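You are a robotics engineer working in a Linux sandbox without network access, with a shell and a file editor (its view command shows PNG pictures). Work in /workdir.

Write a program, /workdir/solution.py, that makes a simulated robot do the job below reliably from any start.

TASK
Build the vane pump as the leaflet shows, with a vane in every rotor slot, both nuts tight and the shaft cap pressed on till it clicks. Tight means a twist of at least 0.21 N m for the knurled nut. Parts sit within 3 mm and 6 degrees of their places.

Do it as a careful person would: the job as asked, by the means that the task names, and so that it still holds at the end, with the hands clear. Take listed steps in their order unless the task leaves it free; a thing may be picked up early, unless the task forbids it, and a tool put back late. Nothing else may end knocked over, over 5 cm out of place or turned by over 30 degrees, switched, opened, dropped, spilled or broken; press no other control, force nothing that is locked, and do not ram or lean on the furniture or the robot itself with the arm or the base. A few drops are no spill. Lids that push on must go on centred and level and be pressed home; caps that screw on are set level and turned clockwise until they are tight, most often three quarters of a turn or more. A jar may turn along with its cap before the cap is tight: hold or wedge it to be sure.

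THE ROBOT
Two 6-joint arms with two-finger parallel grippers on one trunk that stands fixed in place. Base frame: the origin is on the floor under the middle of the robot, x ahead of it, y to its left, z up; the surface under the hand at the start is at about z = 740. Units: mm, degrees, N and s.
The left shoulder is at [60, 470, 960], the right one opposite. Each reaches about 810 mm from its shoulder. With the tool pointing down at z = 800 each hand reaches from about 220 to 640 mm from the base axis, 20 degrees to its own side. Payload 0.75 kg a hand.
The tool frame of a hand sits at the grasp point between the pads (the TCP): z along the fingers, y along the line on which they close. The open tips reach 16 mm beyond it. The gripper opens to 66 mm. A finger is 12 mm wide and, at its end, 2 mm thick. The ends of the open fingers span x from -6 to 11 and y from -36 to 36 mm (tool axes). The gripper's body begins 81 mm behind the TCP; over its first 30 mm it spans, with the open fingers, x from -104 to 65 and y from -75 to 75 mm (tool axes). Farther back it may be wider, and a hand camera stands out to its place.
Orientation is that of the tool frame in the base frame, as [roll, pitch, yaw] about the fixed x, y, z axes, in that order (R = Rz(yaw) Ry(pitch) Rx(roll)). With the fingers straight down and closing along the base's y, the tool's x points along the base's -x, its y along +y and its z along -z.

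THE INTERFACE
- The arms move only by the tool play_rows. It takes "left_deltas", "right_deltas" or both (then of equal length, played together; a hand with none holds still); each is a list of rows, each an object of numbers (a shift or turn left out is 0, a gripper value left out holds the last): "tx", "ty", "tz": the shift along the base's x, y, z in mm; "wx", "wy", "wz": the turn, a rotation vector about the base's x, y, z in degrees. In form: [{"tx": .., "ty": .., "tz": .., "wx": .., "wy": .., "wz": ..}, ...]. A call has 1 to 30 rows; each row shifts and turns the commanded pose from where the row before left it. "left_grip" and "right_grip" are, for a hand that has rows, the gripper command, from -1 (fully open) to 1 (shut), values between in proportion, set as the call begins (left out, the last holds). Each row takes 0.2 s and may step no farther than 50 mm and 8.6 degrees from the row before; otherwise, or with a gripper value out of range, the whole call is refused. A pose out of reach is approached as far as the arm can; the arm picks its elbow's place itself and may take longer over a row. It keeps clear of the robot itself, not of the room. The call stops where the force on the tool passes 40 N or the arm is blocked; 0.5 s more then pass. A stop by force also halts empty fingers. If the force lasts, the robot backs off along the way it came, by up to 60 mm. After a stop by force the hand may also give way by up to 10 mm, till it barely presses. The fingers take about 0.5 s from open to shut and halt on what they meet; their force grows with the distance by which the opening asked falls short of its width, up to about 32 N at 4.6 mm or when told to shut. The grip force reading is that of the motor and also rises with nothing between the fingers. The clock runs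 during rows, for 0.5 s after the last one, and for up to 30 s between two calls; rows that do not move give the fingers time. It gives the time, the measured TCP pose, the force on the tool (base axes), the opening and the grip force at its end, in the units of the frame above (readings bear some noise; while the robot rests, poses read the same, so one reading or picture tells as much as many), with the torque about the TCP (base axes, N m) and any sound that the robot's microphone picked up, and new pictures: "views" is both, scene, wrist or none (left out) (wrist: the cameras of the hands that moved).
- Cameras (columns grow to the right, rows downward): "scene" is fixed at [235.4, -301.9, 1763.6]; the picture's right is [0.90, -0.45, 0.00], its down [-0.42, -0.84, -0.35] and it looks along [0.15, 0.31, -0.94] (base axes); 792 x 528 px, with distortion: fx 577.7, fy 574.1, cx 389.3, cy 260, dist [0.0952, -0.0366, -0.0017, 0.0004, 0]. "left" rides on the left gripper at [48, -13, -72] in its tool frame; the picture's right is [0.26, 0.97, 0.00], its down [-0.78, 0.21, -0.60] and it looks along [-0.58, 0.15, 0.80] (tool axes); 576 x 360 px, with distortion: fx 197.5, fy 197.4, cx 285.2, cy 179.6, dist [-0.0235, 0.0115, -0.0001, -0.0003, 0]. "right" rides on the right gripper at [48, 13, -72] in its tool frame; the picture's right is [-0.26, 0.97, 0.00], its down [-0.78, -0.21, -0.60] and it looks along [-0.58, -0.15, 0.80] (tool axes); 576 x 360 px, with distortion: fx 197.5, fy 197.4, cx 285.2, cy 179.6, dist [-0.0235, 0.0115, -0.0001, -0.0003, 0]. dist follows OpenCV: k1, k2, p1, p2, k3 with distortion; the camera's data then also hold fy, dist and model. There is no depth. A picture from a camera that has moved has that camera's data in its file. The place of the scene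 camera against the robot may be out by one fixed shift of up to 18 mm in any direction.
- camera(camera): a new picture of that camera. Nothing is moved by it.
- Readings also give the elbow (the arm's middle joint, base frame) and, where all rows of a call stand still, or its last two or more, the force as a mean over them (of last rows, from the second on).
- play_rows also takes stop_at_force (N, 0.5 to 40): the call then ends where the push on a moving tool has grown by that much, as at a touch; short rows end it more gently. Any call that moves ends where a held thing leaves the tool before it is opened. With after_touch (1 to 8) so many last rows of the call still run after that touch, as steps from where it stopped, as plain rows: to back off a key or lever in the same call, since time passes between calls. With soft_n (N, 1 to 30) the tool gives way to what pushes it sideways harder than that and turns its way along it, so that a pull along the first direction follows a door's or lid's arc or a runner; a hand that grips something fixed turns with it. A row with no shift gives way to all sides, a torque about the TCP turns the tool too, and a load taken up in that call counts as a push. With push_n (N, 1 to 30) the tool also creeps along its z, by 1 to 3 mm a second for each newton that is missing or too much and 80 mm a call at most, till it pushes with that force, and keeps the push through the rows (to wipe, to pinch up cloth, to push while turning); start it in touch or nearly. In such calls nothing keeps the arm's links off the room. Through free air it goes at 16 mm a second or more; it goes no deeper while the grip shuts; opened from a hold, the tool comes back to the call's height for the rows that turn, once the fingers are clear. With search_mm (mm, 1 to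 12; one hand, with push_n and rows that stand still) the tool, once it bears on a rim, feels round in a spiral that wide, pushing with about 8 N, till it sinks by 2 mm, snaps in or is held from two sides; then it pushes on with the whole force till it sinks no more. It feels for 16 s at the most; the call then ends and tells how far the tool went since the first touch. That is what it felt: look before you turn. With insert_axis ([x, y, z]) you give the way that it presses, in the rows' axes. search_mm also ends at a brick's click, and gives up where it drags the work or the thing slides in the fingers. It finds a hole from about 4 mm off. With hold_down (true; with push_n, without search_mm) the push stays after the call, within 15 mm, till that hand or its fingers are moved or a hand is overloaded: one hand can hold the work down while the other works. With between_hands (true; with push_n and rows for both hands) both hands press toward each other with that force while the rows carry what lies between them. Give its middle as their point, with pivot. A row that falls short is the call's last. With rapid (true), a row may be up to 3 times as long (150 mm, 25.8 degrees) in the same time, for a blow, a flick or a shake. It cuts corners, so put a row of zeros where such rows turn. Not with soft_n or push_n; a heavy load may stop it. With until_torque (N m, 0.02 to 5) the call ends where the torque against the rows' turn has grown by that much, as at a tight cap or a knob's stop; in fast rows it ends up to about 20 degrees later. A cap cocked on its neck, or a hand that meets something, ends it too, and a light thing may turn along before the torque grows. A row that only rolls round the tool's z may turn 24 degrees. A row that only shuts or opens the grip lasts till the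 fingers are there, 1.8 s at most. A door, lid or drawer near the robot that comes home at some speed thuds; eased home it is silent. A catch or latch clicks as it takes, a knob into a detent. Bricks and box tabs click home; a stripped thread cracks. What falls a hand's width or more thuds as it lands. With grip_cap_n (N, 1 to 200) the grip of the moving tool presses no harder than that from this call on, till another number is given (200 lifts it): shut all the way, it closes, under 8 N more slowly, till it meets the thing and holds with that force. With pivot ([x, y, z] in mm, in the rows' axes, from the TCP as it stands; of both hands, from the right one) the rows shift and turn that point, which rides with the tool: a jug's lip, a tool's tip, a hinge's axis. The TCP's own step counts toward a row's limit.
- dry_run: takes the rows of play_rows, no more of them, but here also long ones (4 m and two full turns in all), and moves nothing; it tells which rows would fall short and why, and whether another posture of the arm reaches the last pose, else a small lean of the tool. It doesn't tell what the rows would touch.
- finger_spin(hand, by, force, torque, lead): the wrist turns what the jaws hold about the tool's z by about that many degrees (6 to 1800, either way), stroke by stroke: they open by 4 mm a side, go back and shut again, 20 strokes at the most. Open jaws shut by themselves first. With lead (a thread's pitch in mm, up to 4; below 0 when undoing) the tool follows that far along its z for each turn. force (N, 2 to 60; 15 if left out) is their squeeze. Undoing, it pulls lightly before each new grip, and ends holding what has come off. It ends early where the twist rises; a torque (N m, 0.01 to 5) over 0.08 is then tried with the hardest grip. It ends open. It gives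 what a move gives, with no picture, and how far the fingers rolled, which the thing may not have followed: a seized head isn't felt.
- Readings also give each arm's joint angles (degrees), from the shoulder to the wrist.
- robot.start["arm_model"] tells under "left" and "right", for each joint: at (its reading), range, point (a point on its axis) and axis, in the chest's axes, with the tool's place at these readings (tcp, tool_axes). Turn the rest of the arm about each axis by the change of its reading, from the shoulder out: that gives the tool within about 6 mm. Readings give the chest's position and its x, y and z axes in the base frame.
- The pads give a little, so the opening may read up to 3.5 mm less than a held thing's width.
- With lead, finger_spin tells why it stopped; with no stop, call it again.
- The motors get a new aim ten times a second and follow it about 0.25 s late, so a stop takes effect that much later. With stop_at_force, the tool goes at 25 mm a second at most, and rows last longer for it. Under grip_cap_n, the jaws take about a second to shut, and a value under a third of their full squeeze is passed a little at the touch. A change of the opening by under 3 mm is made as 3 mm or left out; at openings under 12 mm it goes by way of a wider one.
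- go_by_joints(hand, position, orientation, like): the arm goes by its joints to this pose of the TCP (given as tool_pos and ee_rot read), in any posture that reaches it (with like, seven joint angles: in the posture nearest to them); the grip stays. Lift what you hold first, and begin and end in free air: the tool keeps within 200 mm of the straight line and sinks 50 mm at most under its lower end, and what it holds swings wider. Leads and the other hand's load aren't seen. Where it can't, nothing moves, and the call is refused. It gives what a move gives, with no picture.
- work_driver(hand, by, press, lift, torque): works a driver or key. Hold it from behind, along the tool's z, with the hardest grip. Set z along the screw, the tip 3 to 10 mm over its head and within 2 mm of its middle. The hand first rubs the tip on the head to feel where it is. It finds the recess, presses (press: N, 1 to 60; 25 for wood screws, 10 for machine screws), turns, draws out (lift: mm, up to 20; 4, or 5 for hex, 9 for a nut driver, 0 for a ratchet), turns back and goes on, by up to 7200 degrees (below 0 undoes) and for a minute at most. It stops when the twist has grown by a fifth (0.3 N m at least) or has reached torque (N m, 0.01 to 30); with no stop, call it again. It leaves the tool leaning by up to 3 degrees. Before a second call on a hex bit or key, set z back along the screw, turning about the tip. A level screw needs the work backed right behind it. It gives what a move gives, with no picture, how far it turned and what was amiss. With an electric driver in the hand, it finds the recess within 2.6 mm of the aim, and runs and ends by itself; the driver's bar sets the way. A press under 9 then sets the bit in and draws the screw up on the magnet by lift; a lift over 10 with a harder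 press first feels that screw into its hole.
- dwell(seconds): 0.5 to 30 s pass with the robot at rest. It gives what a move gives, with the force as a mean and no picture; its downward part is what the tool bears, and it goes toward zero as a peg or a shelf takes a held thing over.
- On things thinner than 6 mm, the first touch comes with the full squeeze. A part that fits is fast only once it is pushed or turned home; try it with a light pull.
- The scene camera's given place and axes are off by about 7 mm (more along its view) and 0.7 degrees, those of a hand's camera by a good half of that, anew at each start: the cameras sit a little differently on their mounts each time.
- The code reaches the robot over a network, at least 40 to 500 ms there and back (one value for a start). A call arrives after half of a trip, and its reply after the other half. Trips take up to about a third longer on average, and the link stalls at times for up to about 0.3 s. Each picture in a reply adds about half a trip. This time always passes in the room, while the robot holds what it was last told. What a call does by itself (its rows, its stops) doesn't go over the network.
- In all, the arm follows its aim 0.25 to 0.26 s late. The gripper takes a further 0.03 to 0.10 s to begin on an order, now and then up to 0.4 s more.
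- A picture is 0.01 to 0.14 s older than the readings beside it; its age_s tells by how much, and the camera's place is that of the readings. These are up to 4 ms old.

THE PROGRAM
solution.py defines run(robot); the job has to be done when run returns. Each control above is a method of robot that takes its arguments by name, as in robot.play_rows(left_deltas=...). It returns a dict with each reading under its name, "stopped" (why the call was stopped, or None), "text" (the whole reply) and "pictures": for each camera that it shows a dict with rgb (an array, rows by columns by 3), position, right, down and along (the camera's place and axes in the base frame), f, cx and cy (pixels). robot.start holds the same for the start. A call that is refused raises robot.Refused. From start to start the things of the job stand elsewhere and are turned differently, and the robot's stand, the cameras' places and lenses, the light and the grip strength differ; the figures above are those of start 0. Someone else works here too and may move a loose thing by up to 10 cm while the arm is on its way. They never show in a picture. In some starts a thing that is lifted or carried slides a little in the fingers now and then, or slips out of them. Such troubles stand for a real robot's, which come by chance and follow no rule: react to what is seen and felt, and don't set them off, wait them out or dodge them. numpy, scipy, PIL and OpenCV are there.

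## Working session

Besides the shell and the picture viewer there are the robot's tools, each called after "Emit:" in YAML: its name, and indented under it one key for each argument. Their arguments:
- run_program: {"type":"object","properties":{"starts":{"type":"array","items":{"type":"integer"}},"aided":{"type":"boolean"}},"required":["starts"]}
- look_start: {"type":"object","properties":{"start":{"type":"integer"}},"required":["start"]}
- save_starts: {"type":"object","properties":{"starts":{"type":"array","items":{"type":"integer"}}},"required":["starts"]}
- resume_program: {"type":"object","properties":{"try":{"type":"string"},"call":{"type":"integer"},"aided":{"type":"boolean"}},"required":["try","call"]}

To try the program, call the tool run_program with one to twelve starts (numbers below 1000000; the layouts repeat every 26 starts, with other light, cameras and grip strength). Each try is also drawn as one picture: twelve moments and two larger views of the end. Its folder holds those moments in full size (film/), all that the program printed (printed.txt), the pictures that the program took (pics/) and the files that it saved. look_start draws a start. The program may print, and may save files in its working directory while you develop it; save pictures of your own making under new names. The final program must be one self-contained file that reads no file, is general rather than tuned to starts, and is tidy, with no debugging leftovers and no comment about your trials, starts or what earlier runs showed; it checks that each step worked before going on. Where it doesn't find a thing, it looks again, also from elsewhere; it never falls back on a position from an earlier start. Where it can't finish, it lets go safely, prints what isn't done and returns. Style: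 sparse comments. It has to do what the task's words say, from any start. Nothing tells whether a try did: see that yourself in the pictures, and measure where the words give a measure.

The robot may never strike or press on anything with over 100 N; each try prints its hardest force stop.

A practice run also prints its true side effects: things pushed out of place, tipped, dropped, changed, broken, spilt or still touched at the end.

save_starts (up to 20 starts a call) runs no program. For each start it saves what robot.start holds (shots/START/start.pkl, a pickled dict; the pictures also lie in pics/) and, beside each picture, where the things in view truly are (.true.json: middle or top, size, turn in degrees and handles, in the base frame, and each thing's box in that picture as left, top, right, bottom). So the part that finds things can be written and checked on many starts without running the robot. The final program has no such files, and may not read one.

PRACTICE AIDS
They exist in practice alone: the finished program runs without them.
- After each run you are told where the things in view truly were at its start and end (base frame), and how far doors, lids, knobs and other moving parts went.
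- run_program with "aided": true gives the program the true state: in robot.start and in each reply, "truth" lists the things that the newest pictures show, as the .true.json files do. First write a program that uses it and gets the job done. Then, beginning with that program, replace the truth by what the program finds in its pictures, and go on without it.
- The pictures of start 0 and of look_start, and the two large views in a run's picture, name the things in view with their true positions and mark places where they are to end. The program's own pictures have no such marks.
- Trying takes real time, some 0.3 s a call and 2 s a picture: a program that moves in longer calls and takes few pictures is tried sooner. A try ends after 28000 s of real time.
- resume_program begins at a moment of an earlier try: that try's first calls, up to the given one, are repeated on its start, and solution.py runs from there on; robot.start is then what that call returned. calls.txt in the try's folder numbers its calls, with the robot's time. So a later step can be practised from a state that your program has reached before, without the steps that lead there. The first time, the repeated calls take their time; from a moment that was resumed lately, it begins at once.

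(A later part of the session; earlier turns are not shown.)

```bash
cd /workdir; cat src/d_view.py src/f_world.py
```

```text
# ---------------------------------------------------------------- pictures

class View:
    """One picture: its lens, its stated pose and its fields of edges and colours."""

    def __init__(self, picture, tones=(0, 255)):
        self.rgb = np.asarray(picture['rgb'])
        self.size = np.array(self.rgb.shape[1::-1])
        u, _, vt = np.linalg.svd(np.array([picture['right'], picture['down'], picture['along']], float).T)
        self.pose = frame(picture['position'], u @ vt)
        self.K = np.array([[picture['f'], 0, picture['cx']],
                           [0, picture.get('fy', picture['f']), picture['cy']], [0, 0, 1]], float)
        self.dist = np.array(picture.get('dist', np.zeros(5)), float)
        self.limit = (self.rays([(0, 0), self.size])[:, :2] ** 2).sum(1).max() * 1.1
        soft = cv2.GaussianBlur(np.sqrt(np.clip(self.rgb, *tones).astype(np.float32) + 10) * 16, (0, 0), 0.75)
        gx, gy = (cv2.Scharr(soft, -1, *d, scale=1 / 32) for d in ((1, 0), (0, 1)))
        self.energy = np.dstack([(gx * gx - gy * gy).sum(2), (2 * gx * gy).sum(2)])
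        strength = np.hypot(self.energy[..., 0], self.energy[..., 1])
        self.faint = max(2.6 * np.sqrt(np.median(strength[::3, ::3])), 3.0)
        self.field = self.energy / (strength + (1.5 * self.faint) ** 2)[..., None]
        self.colours = {}

    def likeness(self, colour):
        if colour not in self.colours:
            r, g, b = cv2.split(np.log(cv2.GaussianBlur(self.rgb.astype(np.float32), (0, 0), 0.7) + 4))
            off = sum(((c - m) / s) ** 2 for c, m, s in zip((r - g, b - g, g), *COLOURS[colour]))
            self.colours[colour] = 1 / (1 + (off / 4) ** 3)
        return self.colours[colour]

    def sample(self, image, C):
        uv = np.clip(self.pixels(C) + 0.5, 0, self.size - 1).astype(int)
        return image[uv[..., 1], uv[..., 0]]

    def ground_edges(self, C):
        """The field of edge directions in the axes of a grid of points C."""
        uv = self.pixels(C)
        e = self.sample(cv2.GaussianBlur(self.field, (0, 0), 1.0), C) * self.shows(C)[..., None]
        half = np.arctan2(e[..., 1], e[..., 0]) / 2
        nx, ny = ((np.gradient(uv, axis=k) * np.stack([np.cos(half), np.sin(half)], -1)).sum(-1) for k in (1, 0))
        out = np.dstack([nx * nx - ny * ny, 2 * nx * ny]) * (norm(e, axis=-1) / (nx * nx + ny * ny + 1e-9))[..., None]
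        return cv2.GaussianBlur(out.astype(np.float32), (0, 0), 0.7)

    def pixels(self, C):
        z = np.maximum(C[..., 2], 1e-3)
        x, y = C[..., 0] / z, C[..., 1] / z
        r = np.minimum(x * x + y * y, self.limit)
        k1, k2, p1, p2, k3 = self.dist
        g = 1 + r * (k1 + r * (k2 + r * k3))
        return np.stack([self.K[0, 0] * (x * g + 2 * p1 * x * y + p2 * (r + 2 * x * x)) + self.K[0, 2],
                         self.K[1, 1] * (y * g + p1 * (r + 2 * y * y) + 2 * p2 * x * y) + self.K[1, 2]], -1)

    def rays(self, uv):
        n = cv2.undistortPoints(np.array(uv, float).reshape(-1, 1, 2), self.K, self.dist)[:, 0]
        return np.c_[n, np.ones(len(n))]

    def shows(self, C):
        uv = self.pixels(C)
        return (C[..., 2] > 15) & (uv > 3).all(-1) & (uv < self.size - 4).all(-1)

    def normals(self, C, D):
        """Pixels of edge samples, the edges' normals there and the pixel length each stands for."""
        uv, ahead = self.pixels(np.stack([C, C + 0.05 * D]))
        t = (ahead - uv) * 20
        length = norm(t, axis=-1) + 1e-9
        return uv, t[..., ::-1] * (1, -1) / length[..., None], length * SPACING

    def edges_near(self, uv, n, spread):
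        """Offset along n of the likeliest edge near each pixel, and the trust in it."""
        reach = int(2.2 * spread + 2)
        d = np.arange(-reach, reach + 0.1, 0.5)
        at = (uv[:, None] + d[None, :, None] * n[:, None]).astype(np.float32)
        e = cv2.remap(self.energy, at[..., 0], at[..., 1], cv2.INTER_CUBIC)
        g = np.sqrt(np.maximum(e[..., 0] * (n[:, :1] ** 2 - n[:, 1:] ** 2) + e[..., 1] * 2 * n[:, :1] * n[:, 1:], 0))
        a, b, c = g[:, :-2], g[:, 1:-1], g[:, 2:]
        peak = (b >= a) & (b > c)
        offset = d[1:-1] + peak * 0.25 * (a - c) / np.minimum(a - 2 * b + c, -1e-6)
        trust = peak * b * b / (b * b + self.faint ** 2) * np.exp(-0.5 * (offset / spread) ** 2)
        pick = np.arange(len(uv)), (trust * (b + 3 * self.faint) ** 0.3).argmax(1)
        return offset[pick], trust[pick]


class Sight:
    """Edge samples P, D of a thing that should show in a view; M below is its pose in the camera."""

    def __init__(self, view, P, D, weight):
        self.view, self.P, self.D, self.weight = view, P, D, weight
        self.size = weight.sum()

    @classmethod
    def of(cls, view, shape, M, screens=(), most=300):
        """screens are solids, in the camera's frame, that may hide the shape."""
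        eye = inv(M)[:3, 3]
        P, D = shape.outline(eye)
        keep = view.shows(xf(M, P)) & ~hidden(shape.solids, eye, P)
        P, D = P[keep], D[keep]
        length = view.normals(xf(M, P), D @ M[:3, :3].T)[2]
        step = max(2.0, length.sum() / most)
        keep = np.diff(np.floor(np.cumsum(length) / step), prepend=0) > 0
        keep[keep] = ~hidden(screens, np.zeros(3), xf(M, P[keep]))
        return cls(view, P[keep], D[keep], np.clip(length[keep], step, max(step, 6.0)) / 4)

    def project(self, M):
        return self.view.normals(xf(M, self.P), self.D @ M[:3, :3].T)[:2]

    def score(self, M, spread=1.0):
        """Share of the edges that the picture bears out."""
        if len(self.P) < 4:
            return 0.0
        return np.average(self.view.edges_near(*self.project(M), spread)[1], weights=self.weight)

    def slopes(self, M, n):
        """How far each sample moves along n for a small shift and turn of the thing in its own axes."""
        C = xf(M, self.P)
        a = n * self.view.K[[0, 1], [0, 1]] / C[:, 2:]
        a = np.c_[a, -(a * C[:, :2]).sum(1) / C[:, 2]] @ M[:3, :3]
        return np.c_[a, np.cross(self.P, a) * DEG]

    def blur(self, M, cov):
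        """How many pixels the edges may be off, given the pose's covariance."""
        J = self.slopes(M, self.project(M)[1])
        return np.sqrt(np.percentile(((J @ cov) * J).sum(1), 80).clip(0))

    def terms(self, M, spread):
        uv, n = self.project(M)
        offset, trust = self.view.edges_near(uv, n, spread)
        J = self.slopes(M, n)
        w = trust * self.weight / (0.6 + 0.5 * spread ** 2)
        return J.T @ (J * w[:, None]), J.T @ (w * offset)

    def settle(self, M, prior, cov, spreads):
        """Pose near M that fits the edges best, drawn toward prior by its covariance."""
        for spread in spreads:
            H, g = self.terms(M, spread)
            M = M @ nudge(np.linalg.solve(np.eye(6) + cov @ H, cov @ g - local_delta(prior, M)))
        return M

    def shifts(self, M, reach, count=3):
        """Poses like M, shifted in the picture by up to reach, that lie best on its edges: (score, pose)."""
        uv, n = self.project(M)
        field = cv2.copyMakeBorder(self.view.field, reach, reach, reach, reach, cv2.BORDER_CONSTANT)
        windows = np.lib.stride_tricks.sliding_window_view(field, (2 * reach + 1,) * 2, axis=(0, 1))
        u, v = np.clip(uv.round(), 0, self.view.size - 1).astype(int).T
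        direction = np.c_[n[:, 0] ** 2 - n[:, 1] ** 2, 2 * n[:, 0] * n[:, 1]] * (self.weight / self.size)[:, None]
        total = cv2.GaussianBlur(np.tensordot(direction.astype(np.float32), windows[v, u], 2), (0, 0), 0.9)
        v, u = np.nonzero(total >= cv2.dilate(total, np.ones((5, 5))))
        found, middle = [], uv.mean(0)
        for i in np.argsort(-total[v, u])[:count]:
            a, b = (r / norm(r) for r in self.view.rays([middle, middle + (u[i] - reach, v[i] - reach)]))
            found.append((total[v[i], u[i]], frame(R=turn(np.cross(a, b) / DEG)) @ M))
        return found

    def search(self, prior, cov, tries=4):
        """The pose within the prior's covariance that the picture bears out best, and its score."""
        blur, starts = self.blur(prior, cov), [prior]
        information = np.linalg.inv(cov + np.eye(6) * 1e-3)

        def surprise(M):
            d = local_delta(prior, M)
            return d @ information @ d

        if blur > 1.6:
            J = self.slopes(prior, self.project(prior)[1])
            n = self.project(prior)[1]
            J -= n @ np.linalg.lstsq(n, J, rcond=1e-3)[0]
            root = np.linalg.cholesky(cov + np.eye(6) * 1e-6)
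            _, warp, modes = np.linalg.svd(J @ root / np.sqrt(len(J)), full_matrices=False)
            steps = [np.linspace(-2.2, 2.2, 2 * min(int(w / 1.3), most) + 1) if w > 1.3 else [0]
                     for w, most in zip(warp, (3, 1))]
            found = []
            for a in itertools.product(*steps):
                for value, M in self.shifts(prior @ nudge(root @ modes[:2].T @ a), int(min(3 * blur + 2, 45))):
                    found.append((value - 0.004 * np.dot(a, a), M))
            starts += [M for _, M in sorted(found, key=lambda f: -f[0])[:tries]]
        wide = min(max(blur, 1.3), 3.0)
        poses = [self.settle(M, prior, cov, (wide, wide, 0.5 * wide + 0.6, 1.3, 1.1)) for M in starts]
        scores = [self.score(M) - surprise(M) * min(0.006, 0.25 / self.size) for M in poses]
        return poses[int(np.argmax(scores))], max(scores)


# ---------------------------------------------------------------- what is known, and how well

STATES = 204
FLOOR = np.diag([0.1, 0.1, 0.1, 0.15, 0.15, 0.15]) ** 2
JOINT_ERROR = np.array([0.8, 1.0, 1.0, 2.0, 2.0, 2.5])
JOINT_PLAY = np.array([0.25, 0.35, 0.35, 0.7, 0.7, 0.7])


class Node:
    """A pose under a parent; its error has six entries in the world's covariance."""

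    def __init__(self, world, parent=None, M=np.eye(4), sigma=np.zeros(6)):
        self.world, self.index = world, world.claim(self)
        self.put(parent, M, sigma)

    def put(self, parent, M, sigma):
        self.parent, self.M = parent, M
        self.world.P[self.index] = self.world.P[:, self.index] = 0
        self.doubt(sigma)

    def doubt(self, sigma):
        sigma = np.asarray(sigma, float)
        self.world.P[self.index, self.index] += sigma if sigma.ndim == 2 else np.diag(sigma ** 2)

    def pose(self):
        return self.parent.pose() @ self.M if self.parent else self.M

    def slope(self):
        J = self.parent.slope() if self.parent else np.zeros((6, STATES))
        J[:, self.index] += adjoint(self.pose())
        return J

    def correct(self, dx):
        self.M = self.M @ nudge(dx[self.index])


class Hand:
    """A tool frame: the joints as read, plus a lasting error and a play that changes as they move."""

    def __init__(self, world, name):
        self.world, self.name, self.parent = world, name, None
        self.index, self.play_index = world.claim(self), world.claim()
        self.q, self.offset, self.play = None, np.zeros(6), np.zeros(6)
        self.opening = OPEN
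        world.P[self.index, self.index] = np.diag(JOINT_ERROR ** 2)
        world.P[self.play_index, self.play_index] = np.diag(JOINT_PLAY ** 2)
        self.camera = Node(world, self, CAMERA[name], (2.5, 3.2, 5.5, 0.35, 0.35, 0.35))

    def read(self, q, opening):
        if self.q is not None:
            step = np.abs(q - self.q)
            self.forget(np.where(step > 0.05, step, 0).clip(0, 1.5) / 40 + norm(step) / 70)
        self.q, self.opening = q, opening

    def forget(self, amount):
        keep, P, i = np.exp(-amount * np.ones(6)), self.world.P, self.play_index
        self.play *= keep
        P[i] *= keep[:, None]
        P[:, i] *= keep
        P[i, i] += np.diag(JOINT_PLAY ** 2 * (1 - keep ** 2))

    def loosen(self):
        self.world.P[self.play_index, self.play_index] += np.diag(1.5 * JOINT_PLAY) ** 2

    def error(self):
        return self.offset + self.play

    def joints(self):
        return self.q + self.error()

    def pose(self):
        return forward(self.name, self.joints())

    def slope(self):
        J = np.zeros((6, STATES))
        J[:, self.index] = J[:, self.play_index] = jacobian(self.name, self.joints(), np.zeros(3))
        return J

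    def correct(self, dx):
        self.offset += dx[self.index]
        self.play += dx[self.play_index]

    def shape(self):
        return hand_shape(round(self.opening))


class Thing(Node):
    def __init__(self, world, kind):
        super().__init__(world)
        self.kind, self.known, self.seen = kind, False, False
        self.score = self.size = 0.0
        world.things.append(self)

    def put(self, parent, M, sigma):
        super().put(parent, M, sigma)
        self.known = self.seen = True

    def root(self):
        return self.parent.root() if isinstance(self.parent, Thing) else self

    def middle(self):
        return xf(self.pose(), self.kind.middle)

    def solids(self, M=np.eye(4)):
        M = M @ self.pose()
        return [s.at(M) for s in self.kind.shape.solids]


class World:
    """Poses of hands, cameras and things, kept in one Kalman filter that is fed with edges."""

    def __init__(self):
        self.P, self.nodes, self.used, self.things = np.zeros((STATES, STATES)), [], 0, []
        self.hands = {name: Hand(self, name) for name in SIDES}
        self.scene = Node(self)

    def claim(self, node=None):
        self.nodes += [node] if node else []
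        self.used += 6
        return slice(self.used - 6, self.used)

    def known(self):
        return [t for t in self.things if t.known]

    def correct(self, dx):
        for node in self.nodes:
            node.correct(dx)

    def relative(self, camera, node):
        """The node's pose in the camera's frame, and its slope by the state in the node's own axes."""
        pose = node.pose()
        return inv(camera.pose()) @ pose, adjoint(inv(pose)) @ (node.slope() - camera.slope())

    def screens(self, camera):
        """Solids in the camera's frame, by their owner."""
        back = inv(camera.pose())
        out = {t: t.solids(back) for t in self.known()}
        for hand in self.hands.values():
            solids, M = hand.shape().solids, back @ hand.pose()
            out[hand] = [s.at(M, 0.9) for s in solids[:4]] if camera.parent is hand else [s.at(M, 1.5) for s in solids]
        return out

    def sights(self, view, camera, things):
        screens, back = self.screens(camera), inv(camera.pose())
        out = {}
        for t in things:
            M = back @ t.pose()
            if view.shows(xf(M, t.kind.shape.skin[::3])).any():
                sight = Sight.of(view, t.kind.shape, M, [s for o, solids in screens.items() if o is not t for s in solids])
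                if len(sight.P) >= 4:
                    out[t] = sight
        return out

    def absorb(self, camera, lead, M, sights):
        """Takes in the edges of the sights, starting with lead at pose M in the camera."""
        now, A = self.relative(camera, lead)
        total = self.P @ A.T @ np.linalg.solve(A @ self.P @ A.T + FLOOR * 0.1, local_delta(now, M))
        self.correct(total)
        sights = sights()
        if not sights:
            self.correct(-total)
            return sights
        for spread in (1.6, 1.3, 1.0, 1.0):
            rows, pulls = [], []
            for node, sight in sights.items():
                M, A = self.relative(camera, node)
                H, g = sight.terms(M, spread)
                soften = np.linalg.inv(np.eye(6) + H @ FLOOR)
                rows.append((A, soften @ H @ A))
                pulls.append(soften @ g)
            A, HA = (np.vstack(part) for part in zip(*rows))
            gain = np.linalg.solve(np.eye(len(A)) + A @ self.P @ HA.T, A @ self.P).T
            dx = gain @ (np.concatenate(pulls) + HA @ total) - total
            self.correct(dx)
            total += dx
        self.P -= gain @ HA @ self.P
        self.P = (self.P + self.P.T) / 2
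        return sights

    def match(self, view, camera, group):
        """Where a view has a group of things that lie firmly together: (the first one's pose, score), or None."""
        sights, lead = self.sights(view, camera, group), group[0]
        if sum(s.size for s in sights.values()) < 7:
            return None
        M, A = self.relative(camera, lead)
        inner = {t: inv(lead.pose()) @ t.pose() for t in sights}
        whole = Sight(view, np.vstack([xf(inner[t], s.P) for t, s in sights.items()]),
                      np.vstack([s.D @ inner[t][:3, :3].T for t, s in sights.items()]),
                      np.concatenate([s.weight for s in sights.values()]))
        return whole.search(M, A @ self.P @ A.T + FLOOR)

    def accept(self, view, camera, group, M):
        for t, sight in self.absorb(camera, group[0], M, lambda: self.sights(view, camera, group)).items():
            score = sight.score(self.relative(camera, t)[0])
            t.score = (t.score * t.size + score * sight.size) / (t.size + sight.size)
            t.size += sight.size

    def observe(self, view, camera, group, least, widen=None):
        """Fits a group to a view. If it fits poorly, widen makes room for a fit that has to be clearly better."""
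        found = self.match(view, camera, group)
        if found and widen and found[1] < least + 0.15:
            before = self.P.copy()
            widen()
            wider = self.match(view, camera, group)
            if wider and wider[1] > max(found[1], least + 0.03) + 0.12:
                found = wider
            else:
                self.P[:] = before
        if found and found[1] > least:
            self.accept(view, camera, group, found[0])
        return bool(found) and found[1] > least

    def group(self, lead):
        return [lead] + [t for t in self.known() if t is not lead and t.root() is lead]

    def calibrate(self, picture, hand):
        """Finds where a hand's camera sits from the outline of its fingers."""
        view, shape = View(picture, (62, 110)), hand_shape(round(hand.opening, 1))
        view.faint = 5.0
        M, A = self.relative(hand.camera, hand)
        keep = view.shows(xf(M, shape.P))
        sight = Sight(view, shape.P[keep], shape.D[keep], np.ones(keep.sum()))
        cov = A @ self.P @ A.T
        wide = min(max(2 * sight.blur(M, cov), 2), 14)
        poses = [sight.settle(M, M, cov, np.geomspace(spread, 1.2, 14)) for spread in (wide, wide / 2)]
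        M = max(poses + [sight.search(M, cov)[0]], key=sight.score)
        if sight.score(M) < 0.68:
            return False
        self.absorb(hand.camera, hand, M, lambda: {hand: sight})
        return True

    def colour_score(self, view, camera, kind, pose, screens):
        C = xf(inv(camera.pose()) @ pose, kind.spots)
        C = C[view.shows(C) & ~hidden(screens, np.zeros(3), C)]
        return view.sample(view.likeness(kind.colour), C).mean() if len(C) >= 0.25 * len(kind.spots) else 0.0

    def candidates(self, view, camera, kind, rest, area, count):
        """Poses, turned about the vertical from rest, where the picture has the kind's colour: (value, pose)."""
        spots, skin = xf(rest, kind.spots), xf(rest, kind.shape.skin)
        level = spots[:, 2].min() if kind is LEAFLET else spots[:, 2].mean()
        spots = spots[np.abs(spots[:, 2] - level) < 30, :2]
        step = float(np.clip(kind.radius / 14, 1.5, 5))
        pad = norm(skin[:, :2], axis=1).max() + 14
        x, y = np.meshgrid(np.arange(area[0] - pad, area[1] + pad, step), np.arange(area[2] - pad, area[3] + pad, step))
        points, eye = np.stack([x, y, 0 * x + level], -1), camera.pose()[:3, 3]
        C = xf(inv(camera.pose()), points)
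        like = np.where(view.shows(C), view.sample(view.likeness(kind.colour), C), 0.25).astype(np.float32)
        lit = like > 0.3
        behind = C[lit] * (eye[2] - TABLE) / (eye[2] - level)
        taken = [s for o, solids in self.screens(camera).items() if getattr(o, 'kind', 0) not in (BOARD, TRAY) for s in solids]
        like[lit] *= 1 - 0.6 * hidden(taken, np.zeros(3), behind)
        like = cv2.GaussianBlur(like, (0, 0), 1.0)
        ground = view.ground_edges(xf(inv(camera.pose()), points)) if kind is BRONZE else None
        rim = np.array([(skin[np.argmax(skin @ d)] + 11 * d)[:2] for d in FACES[:16]])
        if kind is LEAFLET:
            rim = np.r_[spots - (22, 0), [(4, -222), (4, 222)] * 2]
        period = kind.period if tilt_of(rest) < 10 or tilt_of(rest) > 170 else 360
        yaws = np.arange(-30, 31, 5) if kind is LEAFLET else np.arange(0, period, 10 if kind.radius > 80 else 15) - 180
        best, best_yaw, n = np.full(like.shape, -1, np.float32), np.zeros(like.shape), int(pad / step) + 4
        for yaw in yaws if len(yaws) else [0]:
            kernel = np.zeros((2 * n + 1,) * 2, np.float32)
            for P, weight in ((spots, 1), (rim, -0.7)):
                u, v = (P @ rz(yaw)[:2, :2].T / step + n + 0.5).astype(int).T
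                np.add.at(kernel, (v, u), weight / len(P))
            value = cv2.filter2D(like, -1, kernel)
            if kind is BRONZE:
                value = 0.4 * value + outline_match(ground, xf(flat(yaw=yaw), kind.shape.P), kind.shape.D @ rz(yaw).T, step, n)
            best_yaw[value > best] = yaw
            best = np.maximum(best, value)
        inside = (x > area[0]) & (x < area[1]) & (y > area[2]) & (y < area[3])
        v, u = np.nonzero((best >= cv2.dilate(best, np.ones((9, 9)))) & inside & (best > 0.16))
        return [(best[v[i], u[i]], flat(x[v[i], u[i]], y[v[i], u[i]], 0, best_yaw[v[i], u[i]]) @ rest)
                for i in np.argsort(-best[v, u])[:count]]

    def find(self, view, camera, kind, rests, area, lean, likely, count=6):
        """Looks for a thing within area: (score, pose, the level pose that it was sought from) or None.

        rests are the ways it may lie, lean is the spread of its height and tilt, likely tells where it can be."""
        back, eye = inv(camera.pose()), camera.pose()[:3, 3]
        screens = [s for o, solids in self.screens(camera).items() if getattr(o, 'kind', 0) is not BOARD for s in solids]
        found = []
        for rest in rests:
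            places = [(value, pose) for value, pose in self.candidates(view, camera, kind, rest, area, count) if likely(pose)]
            if kind in PLATES:
                places += [(value, pose @ flat(yaw=yaw)) for value, pose in places[:2] for yaw in (45, 90, 135)]
            for value, pose in places:
                ray = (pose[:3, 3] - eye) / (pose[2, 3] - eye[2])
                J = adjoint(frame(-pose[:3, 3])) @ camera.slope()
                unsure = np.diag(J @ self.P @ J.T)
                cov = np.diag([3.5, 3.5, 0, lean[1], lean[1], 6 if kind.period or tilt_of(rest) > 10 else 0]) ** 2
                cov[:3, :3] += np.outer(ray, ray) * (lean[0] ** 2 + unsure[2])
                cov[3:5, 3:5] += np.diag(unsure[3:5])
                back_turn = adjoint(frame(R=pose[:3, :3].T))
                cov, M = back_turn @ cov @ back_turn.T, back @ pose
                sight = Sight.of(view, kind.shape, M, screens, 160)
                if len(sight.P) < 6:
                    continue
                prior, M = M, sight.search(M, cov)[0]
                sight = Sight.of(view, kind.shape, M, screens)
                if len(sight.P) < 6:
                    continue
                M = sight.settle(M, prior, cov, (1.5, 1.2, 1.0))
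                share = min(sight.size / max(Sight.of(view, kind.shape, M, (), 100).size, 1) * 1.4, 1)
                colour = self.colour_score(view, camera, kind, camera.pose() @ M, screens)
                score = sight.score(M) * np.sqrt(colour * share * min(value + 0.45, 1))
                found.append((score, camera.pose() @ M, pose))
        return max(found, key=lambda f: f[0], default=None)

    def enter(self, view, camera, thing, found, lean):
        """Enters a thing where find saw it."""
        _, pose, level = found
        spin = heading((pose[:3, :3] @ level[:3, :3].T)[:, 0])
        level = frame((*pose[:2, 3], level[2, 3]), rz(spin) @ level[:3, :3])
        thing.put(None, level, lying_doubt(level, 30, *lean, 15 if thing.kind.period or tilt_of(level) > 10 else 0))
        self.accept(view, camera, [thing], inv(camera.pose()) @ pose)


def outline_match(field, P, D, step, n):
    """How well the top edges of the samples P, D lie on a field of edge directions, for each shift."""
    top = P[:, 2] > P[:, 2].max() - 1
    kernel = np.zeros((2 * n + 1, 2 * n + 1, 2), np.float32)
    (u, v), (dx, dy) = (P[top, :2] / step + n + 0.5).astype(int).T, D[top, :2].T
    np.add.at(kernel, (v, u), np.c_[dy * dy - dx * dx, -2 * dx * dy] / top.sum())
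    return 2 * sum(cv2.filter2D(field[..., k], -1, kernel[..., k]) for k in (0, 1))


def lying_doubt(pose, across, height, tilt, yaw):
    """Covariance in a pose's own axes from spreads in the room's axes."""
    A = adjoint(frame(R=pose[:3, :3].T))
    return A @ np.diag([across, across, height, tilt, tilt, yaw]) ** 2 @ A.T
```

```bash
cd /workdir; cat src/h_plan.py src/i_cell.py
```

```text
# ---------------------------------------------------------------- clearance, ways and grips

FAR = 30.0
TILTS = np.arange(-40, 66, 5)


class Body:
    """Solids and skin points of several shapes in one frame."""

    def __init__(self, placed=(), grow=0.0):
        self.solids = [s.at(M, grow) for shape, M in placed for s in shape.solids]
        self.skin = np.vstack([np.zeros((0, 3))] + [xf(M, shape.skin) for shape, M in placed])
        self.grow = np.full(len(self.skin), grow)

    def __add__(self, other):
        both = Body()
        both.solids, both.skin = self.solids + other.solids, np.vstack([self.skin, other.skin])
        both.grow = np.r_[self.grow, other.grow]
        return both

    def clearance(self, poses, room):
        """How near this body comes to the table or to room, at each pose; FAR at the most."""
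        R, p = poses[:, :3, :3], poses[:, :3, 3]
        skin = self.skin @ R.transpose(0, 2, 1) + p[:, None]
        gap = np.minimum(skin[..., 2].min(1) - TABLE, FAR)
        low, high = skin.min((0, 1)) - FAR - 15, skin.max((0, 1)) + FAR + 15
        keep = ((room.skin > low) & (room.skin < high)).all(1)
        points, grow = room.skin[keep], room.grow[keep]
        for s in self.solids:
            i, j = np.nonzero(cdist(R @ s.centre + p, points) < s.radius + FAR)
            np.minimum.at(gap, i, s.distance(np.einsum('nk,nkj->nj', points[j] - p[i], R[i])) - grow[j])
        flat_skin = skin.reshape(-1, 3)
        for s in room.solids:
            if norm(np.clip(s.centre, low, high) - s.centre) < s.radius:
                i = np.flatnonzero(cdist(flat_skin, s.centre[None])[:, 0] < s.radius + FAR)
                np.minimum.at(gap, i // len(self.skin), s.distance(flat_skin[i]))
        return gap


def things_body(things):
    return Body([(t.kind.shape, t.pose()) for t in things])


def hand_body(opening, load=None, at=np.eye(4), grow=0.0):
    return Body([(hand_shape(round(opening)), at)] + ([(load.kind.shape, at @ load.M)] if load else []), grow)


def arm_body(arm, pose=None):
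    """A hand with its load and forearm, and a margin, as something for the other hand to keep clear of."""
    pose = arm.pose() if pose is None else pose
    _, _, points = chain(arm.name, np.nan_to_num(inverse(arm.name, pose)))
    forearm = Shape().hull([p + c for p in points[2:4] for c in grid(*[(-36, 36)] * 3)])
    return hand_body(arm.hand.opening, arm.load, pose, 12) + Body([(forearm, np.eye(4))], 12)


def crowding(gap, least, ample):
    return np.where(gap < least, np.inf, np.maximum(1 - (gap - least) / (ample - least), 0) ** 2)


def pinches(azimuths, height):
    """Tool poses, by azimuth and tilt, that pinch the z axis with the fingertips down to height."""
    poses = np.array([[tool((0, 0, 0), a, t) for t in TILTS] for a in azimuths])
    lowest = (poses[..., 2, :3] @ np.array([(8.1, 0, 16.3), (-1.8, 0, 16.3)]).T).min(-1)
    poses[..., :3, 3] = -poses[..., :3, :3] @ PINCH
    poses[..., 2, 3] = height - lowest
    return poses


@functools.lru_cache(None)
def grip_poses(kind, hold):
    """A hold as tool poses in the thing's frame, by like side, azimuth on that side and tilt."""
    centre = UP * (hold.height + 5)
    poses = frame(centre + (hold.x, 0, 0), rx(hold.roll)) @ frame(-centre) @ pinches(hold.azimuths, hold.height)
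    return np.array([flat(yaw=side) @ poses for side in range(0, 360, kind.period or 10)])


def skews(kind, hold):
    """Small turns by which the open fingers may stand askew to a plate, which they then square up: price, turn."""
    angles = grid((0, 5, -5), (0, 8, -8), [0]) if kind in PLATES and not hold.spare else [(0, 0, 0)]
    return [(abs(roll) / 10 + abs(yaw) / 20, frame(kind.middle, rz(yaw) @ rx(roll)) @ frame(-kind.middle))
            for roll, yaw, _ in angles]


def pose_costs(hand, poses, rise, weight=0.0, room=None, first=None, then=None):
    """How awkward it is to come down by rise to each tool pose, with the fingers at one opening and then at another."""
    shape, poses = poses.shape[:-2], poses.reshape(-1, 4, 4)
    above, near = (poses + frame(shift) - np.eye(4) for shift in (rise, 1.5 * UP))
    q, q_above = inverse(hand, poses), inverse(hand, above)
    cost = np.maximum(strain(q), strain(q_above)) + 0.4 * (poses[:, 2, 2] + 1)
    cost += 0.1 * (np.nan_to_num(q[:, 5]) / 90) ** 2 + np.where(np.abs(q - q_above).max(1) < 60, 0, np.inf)
    cost += np.interp(burden(hand, poses, weight), (900, 1050, 1150), (0, 0.9, 3.5))
    if room is not None:
        for opening, at, least, ample, price in ((first, near, -0.5, 4, 3), (then, near, -2.5, 3, 1), (first, above, 1, 10, 0.7)):
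            i = np.flatnonzero(cost < np.inf)
            if len(i):
                cost[i] += price * crowding(hand_body(opening).clearance(at[i], room), least, ample)
    return cost.reshape(shape)


def joint_path(corners, pace=1.0):
    path = []
    for a, b in zip(corners, corners[1:]):
        n = int(np.max(np.abs(b - a) / JOINT_PACE / pace)) + 1
        path += [a + (b - a) * (k + 1) / n for k in range(n)]
    return path


def safest(arm, ways, room):
    """The first of the ways, given by corners, that is clear and within the shoulder's strength; else nearly so, or None."""
    body, best = hand_body(max(arm.hand.opening, arm.asked), arm.load), (-5.0, None)
    for corners in ways:
        path = np.array([corners[0]] + joint_path(corners, 0.4))
        poses = np.array([forward(arm.name, q) for q in path])
        went, gap = np.r_[0, np.cumsum(norm(np.diff(poses[:, :3, 3], axis=0), axis=1))], body.clearance(poses, room)
        need = np.minimum(np.minimum(gap[0] + 0.2 * went, gap[-1] + 0.2 * (went[-1] - went)) - 1, 20)
        hoist = -np.diff(path[:, 1]).clip(None, 0) @ (burden(arm.name, poses[1:], arm.weight) > STALL)
        spare = min((gap - need).min(), 1 - 3 * hoist)
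        if spare > 0:
            return corners
        best = max(best, (spare, corners), key=lambda c: c[0])
    return best[1]


def find_way(arm, goal, room):
    """Corners, in joint angles, of a clear way to goal; None if there is none."""
    a, b = arm.hand.joints(), inverse(arm.name, goal)
    if np.isnan(b).any():
        return None

    def lifted(q, height, back=0):
        pose = forward(arm.name, q)
        inward = (shoulder(arm.name) - pose[:3, 3]) * (1, 1, 0)
        for more in (0, 15, 40):
            up = inverse(arm.name, shifted(pose, UP * height + inward / norm(inward) * (back + more)))
            if strain(up) < np.inf and np.abs(up - q).max() < 70:
                return up
        return q - (0, height / 10, 0, 0, 0, 0)

    home = inverse(arm.name, home_pose(arm.name))
    ways, lifts = [[a, b]], [(25, 0), (55, 0), (40, 50), (90, 0), (90, 60), (140, 20), (60, 120), (160, 100)]
    for lift in lifts:
        up_a, up_b = lifted(a, *lift), lifted(b, *lift)
        ways += [[a, up_a, b], [a, up_b, b], [a, up_a, up_b, b]]
    for height in (30, 70, 130):
        ways += [[a, lifted(a, height), home, lifted(b, height), b]]
    if max(arm.burden(a), arm.burden(b)) > HEAVY:
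        ways += [[a, lifted(a, *lift), lifted(b, height, 130), b] for lift in lifts + [(0, 60), (110, 160)] for height in (20, 60)]
    return safest(arm, sorted(ways, key=lambda w: len(arm.paced(joint_path(w)))), room)


def tuck(arm, room):
    """Corners of a way that eases the shoulder without it: the elbow lifts the load, and the wrist swings it inward."""
    q, ways = arm.hand.joints(), []
    for height, aside, yaw in grid((0, 35, 65, 90), (0, 10, -10, 20, -20), (50, -50, 90, -90, 130, -130, 165, -165)):
        up = by_elbow(arm.name, raised(arm.pose(), height), q[1])
        pose = forward(arm.name, up + (aside, 0, 0, 0, 0, 0))
        wrist = frame(xf(pose, (0, 0, -WRIST)))
        poses = np.array([wrist @ flat(yaw=yaw * k / 4) @ inv(wrist) @ pose for k in range(5)])
        way = np.vstack([q, up, inverse(arm.name, poses), by_elbow(arm.name, raised(poses[-1], -height), q[1])])
        ways += [list(w) for w in (way[:-1], way) if (strain(w[1:]) < np.inf).all() and np.abs(np.diff(w, axis=0)).max() < 70
                 and arm.burden(w[-1]) < arm.burden(q) - 20]
    return safest(arm, sorted(ways, key=lambda w: max(arm.burden(w[-1]), HEAVY - 30) + len(joint_path(w))), room)


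def home_pose(hand):
    return tool((300, 400 * SIDES[hand], 1000), -15 * SIDES[hand], -5)


def parks(hand):
    side = SIDES[hand]
    return [tool((230, 640 * side, 1020), 42 * side, -10), home_pose(hand), tool((250, 170 * side, 1060), -55 * side, -5)]


def shadow(hand, pose, eye, points):
    """Which points an arm at a tool pose hides from eye."""
    joints = np.vstack([chain(hand, inverse(hand, pose))[2][1:4], pose[:3, 3]])
    links = np.vstack(np.linspace(joints[:-1], joints[1:], 8)) - eye
    along = links @ ((points - eye) / norm(points - eye, axis=1)[:, None]).T
    return ((along > 0) & ((links ** 2).sum(1)[:, None] - along ** 2 < 80 ** 2)).any(0)


def viewpoints(hand, target, distances, elevations, aims=(11, 24)):
    """Tool poses from which the hand's camera has target clear of its fingers."""
    poses = []
    for azimuth, elevation, aim, distance in itertools.product(range(0, 360, 15), elevations, aims, distances):
        pose = tool((0, 0, 0), azimuth, 90 - elevation - aim)
        eye = target - rz(azimuth) @ ry(elevation) @ (distance, 0, 0)
        poses.append(shifted(pose, eye - xf(pose, CAMERA[hand][:3, 3])))
    return np.array(poses)


# ---------------------------------------------------------------- the robot in its room

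TABLE_AREA, LEAFLET_AREA = (225, 790, -600, 640), (560, 900, -350, 350)
LEANS = {**dict.fromkeys(PLATES, (9, 9)), **dict.fromkeys((NUT, CAP, ROTOR), (2, 3))}
FIRM = (0.3, 0.15)
LEVELS = (0, 10, 15, 18, 26)
IN_PLACE = (0.2, 0.2, 0.05, 0.3, 0.3, 0.5)


class Cell:
    def __init__(self, robot):
        self.robot, self.world = robot, World()
        self.arms = {name: Arm(self, name) for name in SIDES}
        self.clicked = False
        self.take(robot.start)
        self.base, self.tray, self.board, self.leaflet, self.ring, self.cover, self.cap, *self.nuts = (
            Thing(self.world, kind) for kind in (BASE, TRAY, BOARD, LEAFLET, RING, COVER, CAP, NUT, NUT))
        *self.pins, self.shaft, self.rotor = (Thing(self.world, kind) for kind, _ in TRAY_PLACES[:4])
        self.vanes = [Thing(self.world, VANE) for _ in range(6)]
        self.bronze, self.steel = (Thing(self.world, kind) for kind, _ in BOARD_PLACES)
        self.views, self.shunned = {}, collections.Counter()

    def take(self, reply):
        for arm in self.arms.values():
            arm.take(reply)
        heard = ' '.join(line for line in reply.get('text', '').split('\n') if line.startswith('heard'))
        self.clicked |= 'snap' in heard or 'click' in heard
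        return reply

    def other(self, arm):
        return self.arms['left' if arm.name == 'right' else 'right']

    def room(self, *without):
        held = [arm.load for arm in self.arms.values()]
        return things_body([t for t in self.world.known() if t not in without and t not in held])

    def snap(self, *arms):
        reply = self.take(self.robot.play_rows(views='wrist', **{arm.name + '_deltas': [{}] for arm in arms}))
        return {arm: reply['pictures'].get(arm.name) or self.robot.camera(camera=arm.name)['pictures'][arm.name]
                for arm in arms}

    def look(self, arms, *focus, jolt=1.0):
        """Takes pictures with the hands' cameras and fits the things in focus, the loads and what lies near."""
        for t in self.world.things:
            t.score = t.size = 0.0
        loads = [arm.load for arm in self.arms.values() if arm.load]
        for load in loads:
            load.doubt(pinch_doubt(load.M, 0.2 * jolt, 0.6 * jolt))
        for arm, picture in self.snap(*arms).items():
            self.views[arm] = View(picture)
        for arm in arms:
            self.fit_view(arm, [t.root() for t in focus], loads)

    def fit_view(self, arm, focus, loads):
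        view, camera = self.views[arm], arm.hand.camera
        rays = {t: camera.pose()[:3, 3] - t.middle() for t in self.world.known()
                if t.root() is t and t is not self.leaflet and t not in focus + loads}
        near = [t for t, ray in rays.items() if norm(ray) < min(180 + t.kind.radius, 2.2 * ray[2])]
        for lead in sorted(dict.fromkeys(focus + loads), key=lambda t: t.parent is not arm.hand):
            if lead not in loads:
                self.world.observe(view, camera, self.world.group(lead), 0.4, arm.hand.loosen)
            elif lead.size < 10:
                self.world.observe(view, camera, [lead], 0.36, lambda: lead.doubt(pinch_doubt(lead.M, 3, 7)))
            else:
                self.world.observe(view, camera, [lead], 0.45)
        for lead in near:
            self.world.observe(view, camera, self.world.group(lead), 0.62)

    def go(self, arm, goal):
        """Takes a hand to goal by a clear way, if there is one."""
        other = arm_body(self.other(arm))
        free = hand_body(max(arm.hand.opening, arm.asked), arm.load).clearance(goal[None], other)[0] > 2
        if free and arm.burden(arm.hand.joints()) > HEAVY + 10 and (corners := tuck(arm, self.room() + other)):
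            arm.follow(joint_path(corners))
        corners = find_way(arm, goal, self.room() + other) if free else None
        if corners is None:
            return False
        arm.follow(joint_path(corners))
        if norm(delta(arm.pose(), goal)[:3]) > 30:
            raise Trouble(f'the {arm.name} hand was held up on its way')
        return True

    def go_home(self, arm):
        return self.go(arm, home_pose(arm.name))

    def travel(self, arm, goal):
        """Takes a hand to goal, sending the other one home if it is in the way."""
        if not self.go(arm, goal) and not (self.go_home(self.other(arm)) and self.go(arm, goal)):
            raise Trouble(f'the {arm.name} hand finds no clear way')

    def make_room(self, arm, poses):
        other = self.other(arm)
        if hand_body(OPEN, arm.load).clearance(np.array(poses), arm_body(other)).min() < 2:
            self.go_home(other)

    def calibrate(self, arm):
        done = 0
        for opening in (OPEN, 22, 44, 56, 32):
            arm.grip(opening, 4)
            done += self.world.calibrate(self.snap(arm)[arm], arm.hand)
            if done == 2:
                break
        arm.grip(OPEN)
        if not done:
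            raise Trouble(f'the {arm.name} camera does not show its fingers')

    def ground(self, point):
        """The height of what lies uppermost at a point of the table."""
        column = np.r_[point[:2], 0] + np.outer(TABLE + np.arange(125), UP)
        inside = np.min([s.distance(column) for s in self.room().solids], 0) < 0.1
        return column[inside, 2].max(initial=TABLE)

    def seek(self, view, camera, thing, area=TABLE_AREA, least=0.5, levels=(0,)):
        """Looks for a thing that stands at one of the levels above the table, and enters it."""
        kind, lean = thing.kind, LEANS.get(thing.kind, FIRM)
        thing.known = False
        twins = [t.middle() for t in self.world.known() if t.kind is kind]

        def likely(pose):
            middle = xf(pose, kind.middle)
            if any(norm((middle - twin)[:2]) < kind.high[0] + 6 for twin in twins):
                return False
            return len(levels) == 1 or abs(self.ground(middle) - xf(pose, kind.shape.skin)[:, 2].min()) < 4

        levels = [BODY_TOP - TABLE] if kind is BASE else [7] if kind in PLATES else levels
        found = self.world.find(view, camera, kind, [flat(z=TABLE + z) for z in levels], area, lean, likely)
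        if not found or found[0] < least:
            return False
        if kind in (BASE, BOARD, TRAY) and yaw_of(found[1]) > 0:
            found = (found[0], found[1] @ flat(yaw=180), found[2] @ flat(yaw=180))
        self.world.enter(view, camera, thing, found, lean)
        for part, M in TRAY_PLACES:
            if part is kind and self.tray.known and norm((self.tray.pose() @ M - thing.pose())[:2, 3]) < 8:
                thing.put(self.tray, M @ flat(yaw=yaw_of(inv(self.tray.pose()) @ thing.pose()) * (kind is ROTOR)), IN_PLACE)
        contents = {TRAY: zip(self.pins + [self.shaft, self.rotor] + self.vanes, TRAY_PLACES),
                    BOARD: zip((self.bronze, self.steel), BOARD_PLACES)}
        for part, (_, M) in contents.get(kind, ()):
            if not part.seen:
                part.put(thing, M, IN_PLACE)
        return True

    def inspect(self, arm, target, distance):
        """Brings a hand's camera to look down on target; False if it has no such view."""
        views = viewpoints(arm.name, target, (distance, distance + 40), (50, 65, 80), (14,))
        q = inverse(arm.name, views)
        cost = strain(q) + np.nan_to_num(np.abs(q - arm.hand.joints())).max(1) / 100 + 0.6 * views[:, 2, 2]
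        order = np.argsort(cost)[:min((cost < np.inf).sum(), 30)]
        if len(order):
            cost[order] += 2 * crowding(hand_body(OPEN, arm.load).clearance(views[order], self.room()), 20, FAR)
        if not len(order) or cost[order].min() == np.inf:
            return False
        self.travel(arm, views[order[cost[order].argmin()]])
        return True

    def nearest(self, point):
        return self.arms['left' if point[1] > 0 else 'right']

    def look_at(self, point, distance, *focus):
        """Looks down on a point with the nearer hand that can, and returns that hand."""
        distance += 0 if self.base.known and self.tray.known else 70
        for arm in self.nearest(point), self.other(self.nearest(point)):
            if not arm.load and self.inspect(arm, point, distance):
                self.look([arm], *focus)
                return arm
        return None

    def seek_near(self, arm, thing, point, reach, least):
        area = (max(point[0] - reach, TABLE_AREA[0]), point[0] + reach, point[1] - reach, point[1] + reach)
        return self.seek(self.views[arm], arm.hand.camera, thing, area, least, LEVELS)

    def borne_out(self, thing):
        """Looks at a thing from near, and forgets it if it is neither there nor close by."""
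        point = thing.middle()
        thing.doubt(lying_doubt(thing.pose(), 3, 0, 0, 0))
        arm = self.look_at(point, 150, thing)
        thing.known = bool(arm) and (thing.score > 0.48 or self.seek_near(arm, thing, point, 70, 0.58))
        return thing.known

    def overviews(self):
        """Pictures from the scene camera, with the arms parked so that each shows what the ones before hid."""
        eye, points = self.world.scene.pose()[:3, 3], np.array(grid(range(260, 700, 30), range(-500, 530, 30), [TABLE]))
        for _ in range(3):
            if len(points):
                for name, arm in self.arms.items():
                    self.go(arm, min(parks(name), key=lambda pose: shadow(name, pose, eye, points).sum()))
                points = points[np.any([shadow(name, arm.pose(), eye, points) for name, arm in self.arms.items()], 0)]
                yield View(self.robot.camera(camera='scene')['pictures']['scene'])

    def seek_about(self, thing, point, distance):
        arm = self.look_at(point, distance)
        return bool(arm) and self.seek_near(arm, thing, point, 150, 0.45) and self.borne_out(thing)

    def locate(self, thing):
        """Finds a thing anew: round about where it was, then from the scene camera, then all over the table."""
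        holder, last = thing.parent, [xf(thing.pose(), thing.kind.middle)] if thing.seen else []
        if thing.known and holder in (self.tray, self.board):
            self.look_at(last[0], 220, holder)
            if holder.score < 0.4:
                self.locate(holder)
                self.look_at(thing.middle(), 180, thing)
            if thing.score > 0.48:
                return
        thing.known = False
        if any(self.seek_about(thing, point * (1, 1, 0) + UP * (TABLE + 20), d) for point in last for d in (200, 270)):
            return
        for view in self.overviews():
            if self.seek(view, self.world.scene, thing, least=0.4, levels=LEVELS) and self.borne_out(thing):
                return
        places = np.array(grid((350, 560), range(-450, 500, 225), [TABLE + 10]))
        for point in sorted(places, key=lambda p: norm(p - last[0]) if last else 0):
            if self.seek_about(thing, point, 210):
                return
        raise Lost(f'the {thing.kind.name} is nowhere to be seen')

    def survey(self):
        self.world.scene.put(None, View(self.robot.start['pictures']['scene']).pose, (12, 12, 13, 0.6, 0.6, 0.6))
        for name, arm in self.arms.items():
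            arm.jump(home_pose(name))
            self.calibrate(arm)
        things = (self.leaflet, self.tray, self.base, self.board, self.cover, self.ring, self.cap, *self.nuts)
        for view in self.overviews():
            for thing in things:
                if not thing.known:
                    area = LEAFLET_AREA if thing is self.leaflet else TABLE_AREA
                    self.seek(view, self.world.scene, thing, area, 0.55 if thing.kind in LEANS else 0.4)
            if all(thing.known for thing in things):
                break
        for thing in (self.board, self.base, self.tray):
            if thing.known:
                self.look_at(thing.middle(), 230, thing)
            if not thing.known or thing.score < 0.4:
                self.locate(thing)
```

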